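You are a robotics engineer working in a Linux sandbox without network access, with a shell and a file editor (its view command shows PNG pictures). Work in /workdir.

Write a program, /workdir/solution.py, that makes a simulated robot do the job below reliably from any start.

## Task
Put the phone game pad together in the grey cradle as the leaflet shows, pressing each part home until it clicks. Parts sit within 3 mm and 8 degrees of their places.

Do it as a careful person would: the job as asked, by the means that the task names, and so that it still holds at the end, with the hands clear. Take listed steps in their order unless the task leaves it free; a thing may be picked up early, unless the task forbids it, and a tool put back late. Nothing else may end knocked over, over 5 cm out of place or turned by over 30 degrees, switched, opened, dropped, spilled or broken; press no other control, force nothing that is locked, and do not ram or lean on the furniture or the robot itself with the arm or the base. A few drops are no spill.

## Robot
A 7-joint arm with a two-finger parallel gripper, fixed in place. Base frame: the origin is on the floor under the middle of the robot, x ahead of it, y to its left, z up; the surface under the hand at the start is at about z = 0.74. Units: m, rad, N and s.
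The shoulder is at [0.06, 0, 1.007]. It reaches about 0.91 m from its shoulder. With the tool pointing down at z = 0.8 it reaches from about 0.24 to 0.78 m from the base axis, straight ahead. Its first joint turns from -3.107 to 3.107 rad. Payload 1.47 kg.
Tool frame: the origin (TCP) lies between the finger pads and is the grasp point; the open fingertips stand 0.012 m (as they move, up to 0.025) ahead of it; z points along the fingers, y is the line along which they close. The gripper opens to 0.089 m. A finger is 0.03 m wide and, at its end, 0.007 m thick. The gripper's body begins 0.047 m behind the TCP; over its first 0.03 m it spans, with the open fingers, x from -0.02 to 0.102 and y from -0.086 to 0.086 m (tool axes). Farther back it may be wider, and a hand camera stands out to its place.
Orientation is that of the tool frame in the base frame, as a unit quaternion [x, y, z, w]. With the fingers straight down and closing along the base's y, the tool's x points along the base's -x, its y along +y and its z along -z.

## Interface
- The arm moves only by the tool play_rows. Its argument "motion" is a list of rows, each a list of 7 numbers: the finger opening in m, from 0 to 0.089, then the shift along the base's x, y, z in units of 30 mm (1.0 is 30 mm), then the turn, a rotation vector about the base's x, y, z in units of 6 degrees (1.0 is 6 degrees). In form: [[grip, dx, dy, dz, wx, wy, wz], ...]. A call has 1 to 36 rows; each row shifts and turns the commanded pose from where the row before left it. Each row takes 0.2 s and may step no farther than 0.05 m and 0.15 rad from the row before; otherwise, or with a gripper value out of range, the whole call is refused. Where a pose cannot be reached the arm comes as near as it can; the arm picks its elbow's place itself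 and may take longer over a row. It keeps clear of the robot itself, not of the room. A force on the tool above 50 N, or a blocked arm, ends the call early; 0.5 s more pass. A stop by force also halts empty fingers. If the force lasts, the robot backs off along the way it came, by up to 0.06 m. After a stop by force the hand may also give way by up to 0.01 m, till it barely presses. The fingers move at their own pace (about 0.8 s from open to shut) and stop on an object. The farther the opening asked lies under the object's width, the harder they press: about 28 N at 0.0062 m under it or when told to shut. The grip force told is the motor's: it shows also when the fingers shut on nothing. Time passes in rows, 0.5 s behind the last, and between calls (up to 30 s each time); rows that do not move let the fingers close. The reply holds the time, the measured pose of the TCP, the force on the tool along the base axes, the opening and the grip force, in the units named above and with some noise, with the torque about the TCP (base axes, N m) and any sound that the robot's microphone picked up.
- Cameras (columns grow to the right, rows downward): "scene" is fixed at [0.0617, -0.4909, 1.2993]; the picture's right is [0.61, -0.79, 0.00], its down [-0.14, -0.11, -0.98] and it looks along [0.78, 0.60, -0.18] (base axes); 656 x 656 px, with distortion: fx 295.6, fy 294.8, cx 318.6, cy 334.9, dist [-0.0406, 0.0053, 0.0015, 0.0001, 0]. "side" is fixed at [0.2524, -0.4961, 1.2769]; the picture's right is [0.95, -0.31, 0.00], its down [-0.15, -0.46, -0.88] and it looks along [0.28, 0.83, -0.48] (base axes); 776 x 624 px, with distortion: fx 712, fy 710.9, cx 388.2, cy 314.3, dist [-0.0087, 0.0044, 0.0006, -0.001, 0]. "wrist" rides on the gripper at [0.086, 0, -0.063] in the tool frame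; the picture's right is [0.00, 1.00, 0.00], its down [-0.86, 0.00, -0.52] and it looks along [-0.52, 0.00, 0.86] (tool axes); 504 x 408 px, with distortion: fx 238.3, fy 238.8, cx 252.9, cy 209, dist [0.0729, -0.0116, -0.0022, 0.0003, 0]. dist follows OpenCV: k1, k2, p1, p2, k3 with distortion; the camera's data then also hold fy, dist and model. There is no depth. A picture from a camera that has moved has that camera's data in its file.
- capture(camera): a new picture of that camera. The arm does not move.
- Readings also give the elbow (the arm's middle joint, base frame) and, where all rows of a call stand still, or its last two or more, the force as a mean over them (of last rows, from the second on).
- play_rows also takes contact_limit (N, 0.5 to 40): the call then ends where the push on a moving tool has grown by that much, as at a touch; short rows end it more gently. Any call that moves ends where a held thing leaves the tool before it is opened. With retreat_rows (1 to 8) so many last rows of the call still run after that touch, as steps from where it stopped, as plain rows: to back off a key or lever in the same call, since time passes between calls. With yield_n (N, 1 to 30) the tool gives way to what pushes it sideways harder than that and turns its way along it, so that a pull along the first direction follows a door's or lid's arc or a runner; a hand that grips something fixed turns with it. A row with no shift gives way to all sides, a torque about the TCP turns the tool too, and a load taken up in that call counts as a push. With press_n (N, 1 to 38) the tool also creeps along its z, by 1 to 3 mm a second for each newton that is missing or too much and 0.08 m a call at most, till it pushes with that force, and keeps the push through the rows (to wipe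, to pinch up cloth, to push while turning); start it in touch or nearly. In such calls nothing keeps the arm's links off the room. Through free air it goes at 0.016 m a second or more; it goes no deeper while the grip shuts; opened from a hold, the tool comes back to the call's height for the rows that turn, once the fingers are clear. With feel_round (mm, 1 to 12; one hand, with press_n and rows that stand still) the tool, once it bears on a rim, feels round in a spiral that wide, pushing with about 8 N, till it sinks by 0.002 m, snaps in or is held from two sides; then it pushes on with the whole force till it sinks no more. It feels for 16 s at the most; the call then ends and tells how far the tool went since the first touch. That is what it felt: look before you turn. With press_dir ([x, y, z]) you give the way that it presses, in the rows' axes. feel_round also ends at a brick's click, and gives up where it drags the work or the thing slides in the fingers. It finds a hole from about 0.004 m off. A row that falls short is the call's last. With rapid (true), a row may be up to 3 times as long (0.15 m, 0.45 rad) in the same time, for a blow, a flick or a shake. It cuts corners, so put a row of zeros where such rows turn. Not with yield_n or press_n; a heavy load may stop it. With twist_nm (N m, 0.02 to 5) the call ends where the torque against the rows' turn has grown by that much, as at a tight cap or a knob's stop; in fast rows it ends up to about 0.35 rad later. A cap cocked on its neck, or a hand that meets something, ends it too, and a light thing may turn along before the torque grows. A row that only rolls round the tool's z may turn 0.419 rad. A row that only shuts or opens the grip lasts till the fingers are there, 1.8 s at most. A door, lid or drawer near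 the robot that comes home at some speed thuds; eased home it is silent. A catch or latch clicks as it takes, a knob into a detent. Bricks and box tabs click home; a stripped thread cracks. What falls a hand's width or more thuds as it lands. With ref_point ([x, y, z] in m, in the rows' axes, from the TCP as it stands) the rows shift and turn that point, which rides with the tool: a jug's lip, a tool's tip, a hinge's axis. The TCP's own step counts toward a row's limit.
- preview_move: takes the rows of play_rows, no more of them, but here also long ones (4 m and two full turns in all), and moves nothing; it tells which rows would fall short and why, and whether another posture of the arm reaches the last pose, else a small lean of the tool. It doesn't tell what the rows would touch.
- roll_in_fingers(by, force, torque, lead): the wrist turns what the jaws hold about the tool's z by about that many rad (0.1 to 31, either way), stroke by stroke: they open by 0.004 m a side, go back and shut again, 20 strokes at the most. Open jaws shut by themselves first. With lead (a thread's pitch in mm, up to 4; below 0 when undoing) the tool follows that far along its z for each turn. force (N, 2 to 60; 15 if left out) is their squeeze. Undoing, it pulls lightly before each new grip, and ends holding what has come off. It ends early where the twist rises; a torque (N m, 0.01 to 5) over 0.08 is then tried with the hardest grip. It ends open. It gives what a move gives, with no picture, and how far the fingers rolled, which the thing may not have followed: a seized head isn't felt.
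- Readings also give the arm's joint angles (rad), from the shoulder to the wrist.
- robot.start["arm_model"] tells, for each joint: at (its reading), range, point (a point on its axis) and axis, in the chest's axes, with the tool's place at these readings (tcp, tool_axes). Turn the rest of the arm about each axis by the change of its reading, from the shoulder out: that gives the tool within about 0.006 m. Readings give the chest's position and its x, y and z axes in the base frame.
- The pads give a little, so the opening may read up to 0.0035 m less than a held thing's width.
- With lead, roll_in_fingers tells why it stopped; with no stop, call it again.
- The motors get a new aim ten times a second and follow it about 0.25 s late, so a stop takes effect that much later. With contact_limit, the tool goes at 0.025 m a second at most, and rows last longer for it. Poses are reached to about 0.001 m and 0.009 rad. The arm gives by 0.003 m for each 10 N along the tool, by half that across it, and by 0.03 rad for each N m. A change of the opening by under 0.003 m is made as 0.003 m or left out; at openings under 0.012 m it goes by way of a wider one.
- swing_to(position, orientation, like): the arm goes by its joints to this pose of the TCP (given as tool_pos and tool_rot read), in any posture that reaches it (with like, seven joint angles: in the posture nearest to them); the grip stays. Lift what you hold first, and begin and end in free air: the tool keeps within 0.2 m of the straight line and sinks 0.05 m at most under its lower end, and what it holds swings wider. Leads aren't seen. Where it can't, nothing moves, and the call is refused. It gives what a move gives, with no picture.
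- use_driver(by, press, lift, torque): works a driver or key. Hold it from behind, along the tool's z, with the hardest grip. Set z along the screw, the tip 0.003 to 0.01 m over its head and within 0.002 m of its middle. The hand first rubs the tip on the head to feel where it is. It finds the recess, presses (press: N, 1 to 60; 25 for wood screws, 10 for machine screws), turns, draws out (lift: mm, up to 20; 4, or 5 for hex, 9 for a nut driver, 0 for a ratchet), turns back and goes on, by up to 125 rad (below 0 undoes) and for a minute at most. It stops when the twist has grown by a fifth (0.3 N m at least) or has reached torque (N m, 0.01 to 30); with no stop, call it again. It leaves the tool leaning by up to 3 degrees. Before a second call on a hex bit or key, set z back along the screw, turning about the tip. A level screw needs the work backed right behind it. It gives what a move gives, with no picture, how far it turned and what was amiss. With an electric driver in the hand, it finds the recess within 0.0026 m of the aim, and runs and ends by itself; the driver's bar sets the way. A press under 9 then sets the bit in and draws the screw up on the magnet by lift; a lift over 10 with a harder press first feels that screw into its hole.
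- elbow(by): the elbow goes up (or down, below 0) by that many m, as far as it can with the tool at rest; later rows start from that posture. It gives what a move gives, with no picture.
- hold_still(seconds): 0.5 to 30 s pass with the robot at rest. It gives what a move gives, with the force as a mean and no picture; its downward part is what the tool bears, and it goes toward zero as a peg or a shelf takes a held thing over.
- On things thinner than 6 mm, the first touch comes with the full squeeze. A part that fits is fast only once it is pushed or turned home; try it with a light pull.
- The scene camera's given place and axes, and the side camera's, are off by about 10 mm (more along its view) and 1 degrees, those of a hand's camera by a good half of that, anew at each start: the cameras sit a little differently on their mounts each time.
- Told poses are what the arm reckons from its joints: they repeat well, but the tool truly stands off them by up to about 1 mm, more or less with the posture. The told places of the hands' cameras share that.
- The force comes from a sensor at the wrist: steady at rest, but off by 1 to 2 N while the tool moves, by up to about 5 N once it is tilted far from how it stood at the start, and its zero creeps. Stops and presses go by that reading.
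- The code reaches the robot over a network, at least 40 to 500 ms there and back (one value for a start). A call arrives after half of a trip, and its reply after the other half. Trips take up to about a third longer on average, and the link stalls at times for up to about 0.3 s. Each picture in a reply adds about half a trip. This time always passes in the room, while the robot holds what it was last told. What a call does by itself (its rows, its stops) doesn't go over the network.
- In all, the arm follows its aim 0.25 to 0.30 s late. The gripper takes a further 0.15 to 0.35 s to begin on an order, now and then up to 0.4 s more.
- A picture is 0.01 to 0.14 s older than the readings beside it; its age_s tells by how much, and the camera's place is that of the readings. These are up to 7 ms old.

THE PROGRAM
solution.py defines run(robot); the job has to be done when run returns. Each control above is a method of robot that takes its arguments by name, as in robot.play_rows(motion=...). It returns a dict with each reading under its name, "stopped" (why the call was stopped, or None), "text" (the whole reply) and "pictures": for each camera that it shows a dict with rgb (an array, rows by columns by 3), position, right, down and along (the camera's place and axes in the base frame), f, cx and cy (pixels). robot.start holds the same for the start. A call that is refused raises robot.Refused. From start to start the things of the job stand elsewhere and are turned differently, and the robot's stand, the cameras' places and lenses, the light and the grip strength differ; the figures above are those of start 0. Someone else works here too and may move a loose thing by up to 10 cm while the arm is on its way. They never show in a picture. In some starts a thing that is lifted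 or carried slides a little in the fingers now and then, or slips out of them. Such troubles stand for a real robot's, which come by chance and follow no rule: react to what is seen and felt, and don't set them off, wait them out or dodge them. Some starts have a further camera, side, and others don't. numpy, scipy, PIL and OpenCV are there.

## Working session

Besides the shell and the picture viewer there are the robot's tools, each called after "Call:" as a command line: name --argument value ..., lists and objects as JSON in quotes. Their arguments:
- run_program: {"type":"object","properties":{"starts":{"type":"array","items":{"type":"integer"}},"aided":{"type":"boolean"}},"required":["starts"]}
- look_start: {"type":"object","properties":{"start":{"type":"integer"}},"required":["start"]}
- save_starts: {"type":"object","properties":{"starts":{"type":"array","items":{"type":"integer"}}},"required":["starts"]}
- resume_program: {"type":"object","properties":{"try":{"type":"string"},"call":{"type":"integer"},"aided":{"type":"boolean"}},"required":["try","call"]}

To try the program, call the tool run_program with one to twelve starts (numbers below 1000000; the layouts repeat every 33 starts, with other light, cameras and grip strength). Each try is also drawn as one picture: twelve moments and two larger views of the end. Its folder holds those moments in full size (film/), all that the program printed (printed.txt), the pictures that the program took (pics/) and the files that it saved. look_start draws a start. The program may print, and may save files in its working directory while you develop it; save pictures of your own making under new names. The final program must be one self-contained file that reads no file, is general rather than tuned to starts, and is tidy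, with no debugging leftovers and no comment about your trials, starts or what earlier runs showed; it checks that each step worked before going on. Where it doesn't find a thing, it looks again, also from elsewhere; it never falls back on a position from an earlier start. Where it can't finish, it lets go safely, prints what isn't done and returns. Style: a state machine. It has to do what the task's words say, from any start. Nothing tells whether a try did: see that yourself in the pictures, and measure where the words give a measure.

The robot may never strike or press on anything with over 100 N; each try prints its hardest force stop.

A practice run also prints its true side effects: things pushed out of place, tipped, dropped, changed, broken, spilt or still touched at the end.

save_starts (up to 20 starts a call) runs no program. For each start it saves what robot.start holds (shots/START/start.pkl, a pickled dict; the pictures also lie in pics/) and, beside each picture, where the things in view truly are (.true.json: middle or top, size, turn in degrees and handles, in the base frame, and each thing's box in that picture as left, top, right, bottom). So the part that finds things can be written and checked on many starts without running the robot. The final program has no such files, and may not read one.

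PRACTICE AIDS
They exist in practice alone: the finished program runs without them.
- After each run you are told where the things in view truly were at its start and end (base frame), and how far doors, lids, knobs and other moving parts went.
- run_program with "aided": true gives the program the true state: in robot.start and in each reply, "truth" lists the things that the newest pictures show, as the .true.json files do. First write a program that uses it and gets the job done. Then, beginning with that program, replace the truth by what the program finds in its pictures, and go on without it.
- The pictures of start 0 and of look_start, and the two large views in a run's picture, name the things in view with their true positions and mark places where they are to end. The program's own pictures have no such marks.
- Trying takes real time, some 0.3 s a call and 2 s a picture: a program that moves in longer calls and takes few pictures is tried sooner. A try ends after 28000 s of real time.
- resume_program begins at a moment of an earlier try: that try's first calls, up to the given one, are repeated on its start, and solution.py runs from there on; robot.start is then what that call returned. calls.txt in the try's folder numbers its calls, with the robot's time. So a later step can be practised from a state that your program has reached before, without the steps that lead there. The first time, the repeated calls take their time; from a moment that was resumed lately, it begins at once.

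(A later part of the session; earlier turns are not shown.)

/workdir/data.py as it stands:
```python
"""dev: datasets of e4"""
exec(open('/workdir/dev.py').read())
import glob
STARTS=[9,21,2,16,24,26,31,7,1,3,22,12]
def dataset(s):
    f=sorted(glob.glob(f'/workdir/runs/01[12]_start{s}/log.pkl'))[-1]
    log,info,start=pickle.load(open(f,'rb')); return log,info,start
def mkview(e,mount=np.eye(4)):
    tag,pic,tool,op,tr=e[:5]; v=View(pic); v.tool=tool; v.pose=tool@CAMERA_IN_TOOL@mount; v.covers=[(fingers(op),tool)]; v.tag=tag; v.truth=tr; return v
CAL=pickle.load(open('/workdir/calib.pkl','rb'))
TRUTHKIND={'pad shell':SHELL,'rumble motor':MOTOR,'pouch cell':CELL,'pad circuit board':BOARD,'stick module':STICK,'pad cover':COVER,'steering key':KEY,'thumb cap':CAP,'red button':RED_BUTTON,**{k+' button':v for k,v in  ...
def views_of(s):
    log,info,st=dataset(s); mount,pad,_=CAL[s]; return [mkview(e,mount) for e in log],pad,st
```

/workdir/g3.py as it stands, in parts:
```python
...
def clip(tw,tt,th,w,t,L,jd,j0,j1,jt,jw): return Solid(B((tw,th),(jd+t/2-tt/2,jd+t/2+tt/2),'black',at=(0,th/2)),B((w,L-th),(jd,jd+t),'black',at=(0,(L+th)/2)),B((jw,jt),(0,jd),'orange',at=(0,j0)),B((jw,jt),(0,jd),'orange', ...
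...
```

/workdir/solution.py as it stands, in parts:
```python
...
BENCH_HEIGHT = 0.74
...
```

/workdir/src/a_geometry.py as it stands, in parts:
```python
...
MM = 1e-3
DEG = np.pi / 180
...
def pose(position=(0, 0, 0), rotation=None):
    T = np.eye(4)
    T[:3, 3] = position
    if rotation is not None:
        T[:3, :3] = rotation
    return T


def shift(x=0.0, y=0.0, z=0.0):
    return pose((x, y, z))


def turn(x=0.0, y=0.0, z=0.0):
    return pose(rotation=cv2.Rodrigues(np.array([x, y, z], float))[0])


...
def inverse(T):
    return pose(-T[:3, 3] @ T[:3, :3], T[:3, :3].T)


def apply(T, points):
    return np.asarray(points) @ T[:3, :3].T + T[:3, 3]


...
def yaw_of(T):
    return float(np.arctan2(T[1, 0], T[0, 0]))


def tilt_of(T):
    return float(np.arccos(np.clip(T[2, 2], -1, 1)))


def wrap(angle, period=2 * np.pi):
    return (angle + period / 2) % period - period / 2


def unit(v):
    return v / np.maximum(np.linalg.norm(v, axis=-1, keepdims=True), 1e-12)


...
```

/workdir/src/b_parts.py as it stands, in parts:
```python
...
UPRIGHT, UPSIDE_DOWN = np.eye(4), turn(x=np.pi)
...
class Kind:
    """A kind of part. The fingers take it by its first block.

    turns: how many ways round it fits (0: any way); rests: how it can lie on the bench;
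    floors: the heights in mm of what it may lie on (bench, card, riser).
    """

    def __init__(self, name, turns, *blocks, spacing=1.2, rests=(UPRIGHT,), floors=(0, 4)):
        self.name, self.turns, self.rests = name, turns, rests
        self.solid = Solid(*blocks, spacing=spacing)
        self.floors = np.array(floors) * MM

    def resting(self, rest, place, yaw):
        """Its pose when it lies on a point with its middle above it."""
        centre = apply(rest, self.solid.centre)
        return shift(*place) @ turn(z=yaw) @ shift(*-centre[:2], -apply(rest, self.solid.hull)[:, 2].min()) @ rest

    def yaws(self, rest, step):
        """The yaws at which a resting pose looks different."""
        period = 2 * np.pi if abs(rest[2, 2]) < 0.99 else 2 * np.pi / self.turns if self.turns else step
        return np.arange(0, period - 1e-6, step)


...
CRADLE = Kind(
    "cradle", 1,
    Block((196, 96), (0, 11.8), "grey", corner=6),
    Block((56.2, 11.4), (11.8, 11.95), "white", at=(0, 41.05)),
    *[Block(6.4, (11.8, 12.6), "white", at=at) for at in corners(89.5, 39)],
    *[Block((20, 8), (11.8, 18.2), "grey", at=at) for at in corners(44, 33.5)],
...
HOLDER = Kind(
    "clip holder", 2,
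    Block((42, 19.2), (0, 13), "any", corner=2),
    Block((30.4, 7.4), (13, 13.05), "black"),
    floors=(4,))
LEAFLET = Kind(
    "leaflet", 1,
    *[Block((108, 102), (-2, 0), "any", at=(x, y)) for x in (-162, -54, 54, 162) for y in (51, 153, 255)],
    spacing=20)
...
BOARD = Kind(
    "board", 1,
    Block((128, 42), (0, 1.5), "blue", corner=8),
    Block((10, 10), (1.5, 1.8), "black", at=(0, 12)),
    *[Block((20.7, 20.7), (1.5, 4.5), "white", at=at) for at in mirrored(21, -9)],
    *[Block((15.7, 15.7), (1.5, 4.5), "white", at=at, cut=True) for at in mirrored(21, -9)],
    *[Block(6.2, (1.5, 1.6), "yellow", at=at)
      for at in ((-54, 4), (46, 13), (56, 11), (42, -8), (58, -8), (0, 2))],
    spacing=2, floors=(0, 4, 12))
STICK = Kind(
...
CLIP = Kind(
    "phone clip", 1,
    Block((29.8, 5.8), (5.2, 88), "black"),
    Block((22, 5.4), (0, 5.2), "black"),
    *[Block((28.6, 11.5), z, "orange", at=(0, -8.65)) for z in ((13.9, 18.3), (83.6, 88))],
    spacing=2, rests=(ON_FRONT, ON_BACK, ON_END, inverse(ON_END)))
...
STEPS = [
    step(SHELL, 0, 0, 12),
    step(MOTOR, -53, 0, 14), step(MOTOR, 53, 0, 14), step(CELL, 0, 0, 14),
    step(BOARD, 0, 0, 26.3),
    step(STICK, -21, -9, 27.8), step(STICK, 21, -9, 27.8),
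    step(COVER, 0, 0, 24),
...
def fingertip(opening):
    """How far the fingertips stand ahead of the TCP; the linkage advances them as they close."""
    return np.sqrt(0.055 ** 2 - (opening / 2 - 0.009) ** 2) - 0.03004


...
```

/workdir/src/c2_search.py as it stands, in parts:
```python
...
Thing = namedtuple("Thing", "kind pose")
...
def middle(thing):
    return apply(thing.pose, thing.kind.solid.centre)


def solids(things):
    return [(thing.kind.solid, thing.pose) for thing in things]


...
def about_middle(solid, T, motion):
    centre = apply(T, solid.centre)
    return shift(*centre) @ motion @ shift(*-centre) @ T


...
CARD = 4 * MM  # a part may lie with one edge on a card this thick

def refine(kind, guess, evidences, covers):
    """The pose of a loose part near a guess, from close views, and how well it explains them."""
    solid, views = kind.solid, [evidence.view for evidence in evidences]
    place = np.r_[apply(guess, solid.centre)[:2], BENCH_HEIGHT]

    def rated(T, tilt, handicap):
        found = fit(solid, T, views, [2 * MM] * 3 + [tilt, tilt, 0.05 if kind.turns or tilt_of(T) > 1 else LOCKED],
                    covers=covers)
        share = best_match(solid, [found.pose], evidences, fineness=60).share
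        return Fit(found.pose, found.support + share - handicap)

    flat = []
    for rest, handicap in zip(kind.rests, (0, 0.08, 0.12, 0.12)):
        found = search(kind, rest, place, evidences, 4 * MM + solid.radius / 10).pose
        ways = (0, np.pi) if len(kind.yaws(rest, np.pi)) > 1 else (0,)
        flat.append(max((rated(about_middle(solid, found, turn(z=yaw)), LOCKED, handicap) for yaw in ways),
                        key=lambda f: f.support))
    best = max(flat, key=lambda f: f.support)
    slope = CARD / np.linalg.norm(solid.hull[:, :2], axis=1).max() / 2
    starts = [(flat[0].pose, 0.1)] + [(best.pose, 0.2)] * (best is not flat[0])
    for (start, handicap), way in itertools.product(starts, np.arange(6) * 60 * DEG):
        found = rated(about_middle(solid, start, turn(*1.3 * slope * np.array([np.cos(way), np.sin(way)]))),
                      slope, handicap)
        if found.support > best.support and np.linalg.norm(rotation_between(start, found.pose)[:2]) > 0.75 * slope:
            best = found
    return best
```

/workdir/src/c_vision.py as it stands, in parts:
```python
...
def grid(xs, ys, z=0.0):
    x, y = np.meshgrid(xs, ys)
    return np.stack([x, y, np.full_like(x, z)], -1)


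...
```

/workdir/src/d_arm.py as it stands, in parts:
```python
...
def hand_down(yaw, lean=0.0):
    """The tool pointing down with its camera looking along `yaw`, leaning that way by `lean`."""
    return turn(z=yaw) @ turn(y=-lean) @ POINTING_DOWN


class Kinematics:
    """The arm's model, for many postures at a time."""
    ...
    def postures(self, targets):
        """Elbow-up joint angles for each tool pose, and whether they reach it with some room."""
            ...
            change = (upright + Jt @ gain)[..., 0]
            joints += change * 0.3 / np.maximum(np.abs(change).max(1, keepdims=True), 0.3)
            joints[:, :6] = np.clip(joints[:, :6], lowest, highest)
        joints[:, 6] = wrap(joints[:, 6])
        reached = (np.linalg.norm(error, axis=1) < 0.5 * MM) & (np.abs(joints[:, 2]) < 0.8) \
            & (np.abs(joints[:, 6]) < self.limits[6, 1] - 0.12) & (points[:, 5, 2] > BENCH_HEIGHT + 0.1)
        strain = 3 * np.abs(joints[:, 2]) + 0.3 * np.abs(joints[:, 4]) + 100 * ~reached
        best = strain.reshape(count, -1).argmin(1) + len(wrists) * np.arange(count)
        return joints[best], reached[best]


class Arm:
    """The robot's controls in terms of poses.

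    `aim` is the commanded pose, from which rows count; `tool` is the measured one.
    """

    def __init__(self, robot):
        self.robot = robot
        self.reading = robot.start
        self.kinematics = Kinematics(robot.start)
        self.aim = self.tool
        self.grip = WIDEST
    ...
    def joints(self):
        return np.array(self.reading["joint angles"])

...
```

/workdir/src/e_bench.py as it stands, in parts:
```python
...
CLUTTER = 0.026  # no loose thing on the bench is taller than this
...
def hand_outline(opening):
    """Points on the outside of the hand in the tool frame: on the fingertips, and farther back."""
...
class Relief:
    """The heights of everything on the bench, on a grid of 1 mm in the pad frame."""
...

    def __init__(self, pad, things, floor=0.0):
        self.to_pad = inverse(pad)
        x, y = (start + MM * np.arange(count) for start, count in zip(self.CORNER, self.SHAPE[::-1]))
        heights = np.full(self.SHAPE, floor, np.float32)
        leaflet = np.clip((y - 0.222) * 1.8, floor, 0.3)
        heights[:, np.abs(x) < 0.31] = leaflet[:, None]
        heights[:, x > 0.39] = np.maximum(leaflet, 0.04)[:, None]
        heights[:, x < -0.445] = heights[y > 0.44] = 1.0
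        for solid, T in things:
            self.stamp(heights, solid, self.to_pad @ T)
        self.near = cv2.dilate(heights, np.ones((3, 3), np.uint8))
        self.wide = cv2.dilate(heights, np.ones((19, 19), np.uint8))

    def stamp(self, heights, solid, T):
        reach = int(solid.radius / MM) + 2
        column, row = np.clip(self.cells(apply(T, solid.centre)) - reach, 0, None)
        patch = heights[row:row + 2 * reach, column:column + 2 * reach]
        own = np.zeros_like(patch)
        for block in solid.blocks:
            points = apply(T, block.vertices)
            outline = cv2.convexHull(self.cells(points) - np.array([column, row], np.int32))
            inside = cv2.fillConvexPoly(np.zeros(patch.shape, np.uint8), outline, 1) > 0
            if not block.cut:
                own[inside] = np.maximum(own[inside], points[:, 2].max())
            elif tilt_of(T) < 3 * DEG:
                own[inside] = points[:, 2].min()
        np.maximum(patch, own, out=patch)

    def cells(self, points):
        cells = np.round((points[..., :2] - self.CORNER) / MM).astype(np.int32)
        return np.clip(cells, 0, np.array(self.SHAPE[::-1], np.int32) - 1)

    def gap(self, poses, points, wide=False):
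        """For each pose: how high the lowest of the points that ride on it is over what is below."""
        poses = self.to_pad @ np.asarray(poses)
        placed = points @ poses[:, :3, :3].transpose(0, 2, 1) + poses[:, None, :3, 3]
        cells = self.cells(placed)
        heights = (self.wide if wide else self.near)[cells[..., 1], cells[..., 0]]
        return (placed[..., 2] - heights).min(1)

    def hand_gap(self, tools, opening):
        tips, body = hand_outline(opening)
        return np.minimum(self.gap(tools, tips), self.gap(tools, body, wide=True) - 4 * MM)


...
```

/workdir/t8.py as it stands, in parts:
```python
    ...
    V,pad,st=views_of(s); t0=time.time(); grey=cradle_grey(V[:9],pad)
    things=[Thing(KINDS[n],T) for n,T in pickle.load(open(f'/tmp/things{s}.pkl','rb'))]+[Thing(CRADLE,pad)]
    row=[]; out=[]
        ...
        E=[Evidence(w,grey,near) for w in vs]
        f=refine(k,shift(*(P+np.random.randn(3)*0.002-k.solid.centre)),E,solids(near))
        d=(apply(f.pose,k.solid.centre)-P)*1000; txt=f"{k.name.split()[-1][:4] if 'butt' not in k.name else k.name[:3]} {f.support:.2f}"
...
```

```bash
cd /workdir && git init -q 2>/dev/null; printf 'runs\nshots\nv\npics\nstart0\n*.pkl\n__pycache__\n' > .gitignore; mv src/c2_search.py src/d_search.py; mv src/d_arm.py src/e_arm.py; mv src/e_bench.py src/f_bench.py
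python - <<'EOF'
s=open('src/d_search.py').read()
s=s.replace('''def refine(kind, guess, evidences, covers):
    """The pose of a loose part near a guess, from close views, and how well it explains them."""
    solid, views = kind.solid, [evidence.view for evidence in evidences]
    place = np.r_[apply(guess, solid.centre)[:2], BENCH_HEIGHT]
''','''def refine(kind, place, evidences, covers):
    """The pose of a part that lies near a place, from close views, and how well it explains them."""
    solid, views = kind.solid, [evidence.view for evidence in evidences]
''')
open('src/d_search.py','w').write(s)
s=open('t8.py').read()
s=s.replace('shift(*(P+np.random.randn(3)*0.002-k.solid.centre))','np.r_[P[:2]+np.random.randn(2)*0.002,pad[2,3]]')
open('t8.py','w').write(s)

s=open('src/e_arm.py').read()
s=s.replace('''        return joints[best], reached[best]

''','''        return joints[best], reached[best]

    def reaches(self, targets):
        """Whether the poses can be reached with a little to spare; like ones are solved once."""
        targets = np.array(targets).reshape(-1, 4, 4)
        targets[:, :3, 3] += 0.008 * unit(targets[:, :3, 3] - self.shoulder)
        near = np.linalg.norm(targets[:, :3, 3] - 0.27 * targets[:, :3, 2] - self.shoulder, axis=1) < 0.8
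        if near.any():
            _, first, alike = np.unique(np.round(targets[near, :3].reshape(-1, 12) * 100), axis=0,
                                        return_index=True, return_inverse=True)
            near[near] = self.postures(targets[near][first])[1][alike.ravel()]
        return near

''')
open('src/e_arm.py','w').write(s)

s=open('src/f_bench.py').read()
i=s.index('    def __init__(self, pad, things, floor'); j=s.index('    def cells(')
s=s[:i]+'''    def __init__(self, pad, things, floor=0.0):
        self.to_pad = inverse(pad)
        x, y = (start + MM * np.arange(count) for start, count in zip(self.CORNER, self.SHAPE[::-1]))
        heights = np.full(self.SHAPE, floor, np.float32)
        heights[np.ix_(y > -0.06, x > 0.405)] = max(floor, CLUTTER)
        heights[:, x < -0.445] = heights[y > 0.44] = 1.0
        for solid, T in solids(things):
            self.stamp(heights, solid, self.to_pad @ T)
        self.near = cv2.dilate(heights, np.ones((3, 3), np.uint8))
        self.wide = cv2.dilate(heights, np.ones((19, 19), np.uint8))

    def stamp(self, heights, solid, T):
        cells = self.cells(apply(T, solid.hull))
        low, high = cells.min(0), cells.max(0) + 1
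        ground = grid(*[self.CORNER[k] + MM * np.arange(low[k], high[k]) for k in (0, 1)])
        own = np.zeros(ground.shape[:2], np.float32)
        for block in solid.blocks:
            points, normals = apply(T, block.vertices), block.normals @ T[:3, :3].T
            outline = cv2.convexHull(self.cells(points) - low)
            inside = cv2.fillConvexPoly(np.zeros(own.shape, np.uint8), outline, 1) > 0
            if not block.cut:
                up = normals[:, 2] > 0.3
                tops = (block.offsets[up] + (T[:3, 3] - ground[inside]) @ normals[up].T) / normals[up, 2]
                own[inside] = np.maximum(own[inside], np.minimum(tops.min(1), points[:, 2].max()))
            elif tilt_of(T) < 3 * DEG:
                own[inside] = points[:, 2].min()
        patch = heights[low[1]:high[1], low[0]:high[0]]
        np.maximum(patch, own, out=patch)

'''+s[j:]
s=s.replace('''    def hand_gap(self, tools, opening):
        tips, body = hand_outline(opening)
        return np.minimum(self.gap(tools, tips), self.gap(tools, body, wide=True) - 4 * MM)
''','''    def hand_gap(self, tools, opening):
        tips, body = hand_outline(opening)
        return np.minimum(self.gap(tools, tips), self.gap(tools, body, wide=True) - 3 * MM)
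''')
open('src/f_bench.py','w').write(s)
EOF
cat > src/g_plan.py <<'EOF'


# ---------------------------------------------------------------- choosing grasps

LEANS = np.array([0, 12, -12, 25, -25, 33, -33, 45, 57, 62]) * DEG
PAD_WIDTH, PAD_LENGTH = 0.03, 0.036
SPARE = 8 * MM  # the fingers come down this much wider than the part

# part: its pose once the jaws have squared it; tool: the pose of the hand that takes it
Grasp = namedtuple("Grasp", "part tool width cost")
# goal: the pose in which the part is let go; purpose: "seat", "holder" or "bench"
Plan = namedtuple("Plan", "grasp goal purpose")


def pinches(patch, centre, lean):
    """Places for the middle of the fingertips on a side of a part, seen along the closing line.

    Gives the places and their costs: a deep grip near the middle of part and pad is cheap.
    """
    along, back = np.array([np.cos(lean), np.sin(lean)]), np.array([-np.sin(lean), np.cos(lean)])
    low, high = patch.min(0), patch.max(0)
    steps = np.maximum((2.5 * MM, 0.8 * MM), (high - low) / 25)
    middle_x = (low[0] + high[0]) / 2
    count = int(((high[0] - low[0]) / 2 + PAD_WIDTH) / steps[0])
    corners = grid(middle_x + steps[0] * np.arange(-count, count + 1),
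                   np.arange(high[1] - 3.4 * MM, low[1] - 6 * MM, -steps[1]))[..., :2].reshape(-1, 2)
    tips = corners + along * np.copysign(PAD_WIDTH / 2, lean)
    offsets = patch - tips[:, None]
    depths = np.min([offsets @ back, PAD_WIDTH / 2 - np.abs(offsets @ along), PAD_LENGTH - offsets @ back], 0)
    firm = depths.max(1) > 2.7 * MM
    tips, depths = tips[firm], depths[firm]
    contacts = (depths > 0) @ patch / (depths > 0).sum(1, keepdims=True)
    shallow = np.clip(1 - depths.max(1) / (6 * MM), 0, 1)
    return tips, (3 * shallow ** 2 + 12 * np.abs(contacts[:, 0] - centre[0])
                  + 25 * np.abs((contacts - tips) @ along) + 10 * (contacts - tips) @ back + 1.2 * abs(lean))


def grasps(thing, bench):
    """All level grasps of a part by its first block, cheapest first."""
    kind, solid = thing.kind, thing.kind.solid
    found = []
    for spin in np.arange(0, 360, 90 if kind.turns else 15) * DEG:
        block = apply(turn(z=-spin if kind.turns else 0), solid.blocks[0].vertices)
        closing = (thing.pose @ turn(z=spin))[:3, 1]
        width = np.ptp(block[:, 1])
        if abs(closing[2]) > (0.5 if kind.turns or tilt_of(thing.pose) < 1 else 0.14) or width > 0.07:
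            continue
        level = unit(closing * (1, 1, 0))
        part = about_middle(solid, thing.pose, turn(*np.cross(closing, level)))
        frame = pose(middle(thing), turn(z=np.arctan2(-level[0], level[1]))[:3, :3])
        side = block[block[:, 1] > block[:, 1].max() - 0.1 * MM]
        xs, zs = (np.linspace(side[:, k].min(), side[:, k].max(), int(np.ptp(side[:, k]) / MM) + 1) for k in (0, 2))
        patch = apply(inverse(frame) @ part @ turn(z=spin), grid(xs, zs).reshape(-1, 3)[:, [0, 2, 1]])[:, ::2]
        for lean in LEANS:
            tips, costs = pinches(patch, (0, 0), lean)
            tools = np.tile(hand_down(0, lean) @ shift(z=-fingertip(width)), (len(tips), 1, 1))
            tools[:, [0, 2], 3] += tips
            lowest = frame[2, 3] + tips[:, 1] - abs(np.sin(lean)) * PAD_WIDTH / 2 - bench
            costs += 0.3 * (lowest < CARD + 0.5 * MM)
            found += [Grasp(part if kind.turns else part @ turn(z=spin), tool, width, cost)
                      for tool, cost, height in zip(frame @ tools, costs, lowest) if height > 0.5 * MM]
    return sorted(found, key=lambda grasp: grasp.cost)


def hold_of(grasp):
    """The tool's pose in the frame of the part."""
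    return inverse(grasp.part) @ grasp.tool


def lean_of(tool):
    return float(np.arctan2(tool[2, 0], -tool[2, 2]))


class Planner:
    """Finds a grasp of a part that also serves to put it in its seat, or else nearer to that."""

    def __init__(self, kinematics, pad, others):
        self.kinematics, self.pad, self.others = kinematics, pad, others
        self.relief = Relief(pad, others)

    def clear(self, relief, tools, openings, gap):
        """Whether the hand has that gap and can be there, for each pose and opening."""
        tools, openings = np.array(tools), np.round(openings, 4)
        clear = np.zeros(len(tools), bool)
        for opening in set(openings):
            clear[openings == opening] = relief.hand_gap(tools[openings == opening], opening) > gap
        for rise in (0, 0.03):
            clear[clear] = self.kinematics.reaches(shift(z=rise) @ tools[clear])
        return clear

    def picks(self, thing, avoid):
        """The grasps that the hand has room and reach for, in batches, cheapest first."""
        relief = Relief(self.pad, self.others + [thing])
        found = [grasp._replace(cost=grasp.cost + sum(np.allclose(grasp.tool, tool, atol=0.1) for tool in avoid))
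                 if avoid else grasp for grasp in grasps(thing, self.pad[2, 3])]
        found.sort(key=lambda grasp: grasp.cost)
        for first in range(0, len(found), 3000):
            batch = found[first:first + 3000]
            clear = self.clear(relief, [g.tool for g in batch], [g.width + SPARE for g in batch], 0.5 * MM)
            if clear.any():
                yield list(itertools.compress(batch, clear))

    def into(self, thing, socket, purpose, avoid=(), steepest=34 * DEG):
        """A plan that takes the part straight to a socket's pose."""
        kind = thing.kind
        ways = 2 if purpose == "holder" else kind.turns or 4
        goals = [socket @ turn(z=2 * np.pi * k / ways) for k in range(ways)]
        for batch in self.picks(thing, avoid):
            plans = [Plan(grasp, goal, purpose) for grasp in batch for goal in goals]
            tools = np.array([plan.goal @ hold_of(plan.grasp) for plan in plans])
            leans = np.arccos(-tools[:, 2, 2].clip(-1, 1))
            usable = leans < steepest
            if usable.any():
                widths = np.array([plan.grasp.width for plan in plans])
                usable[usable] = self.clear(self.relief, tools[usable], widths[usable] + 0.5 * MM, 0.5 * MM - kind.drop)
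            if usable.any():
                costs = np.array([plan.grasp.cost for plan in plans]) + 0.5 * leans + 99 * ~usable \
                    + 0.1 * np.abs(tools[:, :3, 1] @ self.pad[:3, 0])
                return plans[costs.argmin()]
        return None

    def turnovers(self, thing, avoid):
        """Grasps with the lean to put the part down at, and its pose then with the hand's yaw zero."""
        kind, options = thing.kind, {}
        for grasp in itertools.chain(*self.picks(thing, avoid)):
            lean, to_part = lean_of(grasp.tool), inverse(hold_of(grasp))
            axis = (hand_down(0, lean) @ to_part)[:3, 2]
            upright = lean + np.arctan2(axis[0], axis[2])
            for quarters in (-2, -1, 0, 1, 2):
                wanted = upright + quarters * np.pi / 2
                wanted = lean + wrap(wanted - lean)
                new = np.clip(wanted, LEANS.min(), LEANS.max())
                flat = (hand_down(0, wanted) @ to_part)
                if abs(wanted - new) > 30 * DEG or min(abs(flat[2, 2] - rest[2, 2]) for rest in kind.rests) > 0.1:
                    continue
                part = hand_down(0, new) @ to_part
                foot = apply(part, kind.solid.hull)[:, 2].min()
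                corner = -fingertip(grasp.width) * np.cos(new) - PAD_WIDTH / 2 * abs(np.sin(new))
                cost = grasp.cost + 5 * abs(quarters) + 4 * abs(wanted - new) + 0.3 * abs(new)
                key = (quarters, *np.round(grasp.tool[:3, :3].ravel(), 1))
                if corner - foot > 0.7 * MM and cost < options.get(key, (np.inf,))[0]:
                    centre = apply(part, kind.solid.centre)
                    options[key] = cost, grasp, shift(-centre[0], -centre[1], -foot) @ part
        return sorted(options.values(), key=lambda option: option[0])

    def stagings(self, thing, avoid=()):
        """Plans that put the part down on a free spot of the bench, best first."""
        solid = thing.kind.solid
        places = apply(self.pad, grid(np.arange(-0.3, 0.31, 0.03), (-0.15, -0.18, -0.21, -0.24)).reshape(-1, 3))
        ring = np.array([(r * np.cos(a), r * np.sin(a), 0) for a in np.arange(24) * 15 * DEG
                         for r in np.linspace(0, solid.radius + 0.02, 8)])
        places = places[self.relief.gap([pose(place) for place in places], ring, wide=True) > -MM]
        spots = [pose(place) @ turn(z=yaw_of(self.pad) + yaw) for place in places for yaw in np.arange(8) * 45 * DEG]
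        spots.sort(key=lambda T: 3 * abs(np.linalg.norm(T[:2, 3]) - 0.5) + np.linalg.norm(T[:3, 3] - middle(thing))
                   + 0.3 * (apply(inverse(self.pad), T[:3, 3])[1] > -0.17))
        for _, grasp, part in self.turnovers(thing, avoid)[:8]:
            goals = np.array(spots) @ part
            clear = self.clear(self.relief, goals @ hold_of(grasp), np.full(len(goals), grasp.width + SPARE), 0.3 * MM)
            for goal in goals[clear][:12]:
                yield Plan(grasp, goal, "bench")
EOF
python - <<'EOF'
s=open('/workdir/src/b_parts.py').read()
s=s.replace('''    floors: the heights in mm of what it may lie on (bench, card, riser).
    """

    def __init__(self, name, turns, *blocks, spacing=1.2, rests=(UPRIGHT,), floors=(0, 4)):
        self.name, self.turns, self.rests = name, turns, rests
''','''    floors: the heights in mm of what it may lie on (bench, card, riser); drop: how many mm above
    its seat it may be let go.
    """

    def __init__(self, name, turns, *blocks, spacing=1.2, rests=(UPRIGHT,), floors=(0, 4), drop=0):
        self.name, self.turns, self.rests, self.drop = name, turns, rests, drop * MM
''')
s=s.replace('''(58, -8), (0, 2))],
    spacing=2, floors=(0, 4, 12))''','''(58, -8), (0, 2))],
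    spacing=2, floors=(0, 4, 12), drop=4)''')
open('/workdir/src/b_parts.py','w').write(s)
EOF
cat > t11.py <<'EOF'
exec(open('data.py').read())
import time,sys
KINDS={k.name:k for k in [*TRUTHKIND.values(),CLIP,HOLDER,LEAFLET]}
def desc(p,pad):
    if p is None: return '-'
    H=hold_of(p.grasp); T2=p.goal@H; tip=apply(H,(0,0,fingertip(p.grasp.width)))*1000
    return f"{p.purpose[0]} w{p.grasp.width*1000:.0f} l{lean_of(p.grasp.tool)/DEG:.0f}>{lean_of(T2)/DEG:.0f} tip{tip.round().astype(int)}".replace('  ',' ')
for s in [int(a) for a in sys.argv[1:]] or STARTS:
    log,info,st=dataset(s); pad=CAL[s][1]; K=Kinematics(st)
    things=[Thing(KINDS[n],T) for n,T in pickle.load(open(f'/tmp/things{s}.pkl','rb'))]+[Thing(CRADLE,pad)]
    row=[]
    for stp in STEPS:
        th=[t for t in things if t.kind is stp.kind and np.linalg.norm(middle(t)[:2]-pad[:2,3])>0.075][0]; things=[t for t in things if t is not th]; t0=time.time()
        P=Planner(K,pad,things); p=P.into(th,pad@stp.seat,'seat',steepest=(63 if stp.kind is BOARD else 34)*DEG)
        if p is None: p=next(P.stagings(th),None)
        row.append(f'{stp.kind.name[:5]} {desc(p,pad)} {time.time()-t0:.0f}s'); things.append(Thing(stp.kind,pad@stp.seat))
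    print(s,' | '.join(row),flush=True)
EOF
export OMP_NUM_THREADS=1; timeout 500 python t11.py 9 & timeout 500 python t11.py 21; wait
```

```text
9 shell s w58 l12>12 tip[-4 0 4] 3s | motor s w24 l-12>-12 tip[-7 0 10] 3s | motor s w24 l-12>-12 tip[ 7 0 10] 5s | cell s w32 l-0>-0 tip[0 0 3] 2s | board - 1s | stick s w15 l-0>0 tip[0 0 4] 4s | stick s w15 l-0>-0 tip[5 0 5] 1s | cover s w58 l-0>0 tip[-1 0 11] 7s | red b s w9 l-0>0 tip[0 0 5] 3s | steer s w24 l-0>0 tip[ 0 -12  6] 1s | orang s w10 l-0>0 tip[0 0 6] 3s | teal  s w10 l-0>0 tip[0 0 6] 3s | white s w10 l-12>-12 tip[10 0 9] 1s | purpl s w10 l-12>-12 tip[-5 0 7] 6s | thumb - 4s | thumb s w19 l-0>0 tip[ 0 0 12] 3s | phone b w30 l-0>-0 tip[ 0 -4 45] 9sTraceback (most recent call last):
  File "/workdir/t11.py", line 13, in <module>
    th=[t for t in things if t.kind is stp.kind and np.linalg.norm(middle(t)[:2]-pad[:2,3])>0.075][0]; things=[t for t in things if t is not th]; t0=time.time()
       ~~~~~~~~~~~~~~~~~~~~~~~~~~~~~~~~~~~~~~~~~~~~~~~~~~~~~~~~~~~~~~~~~~~~~~~~~~~~~~~~~~~~~~~~~~~^^^
IndexError: list index out of range
```

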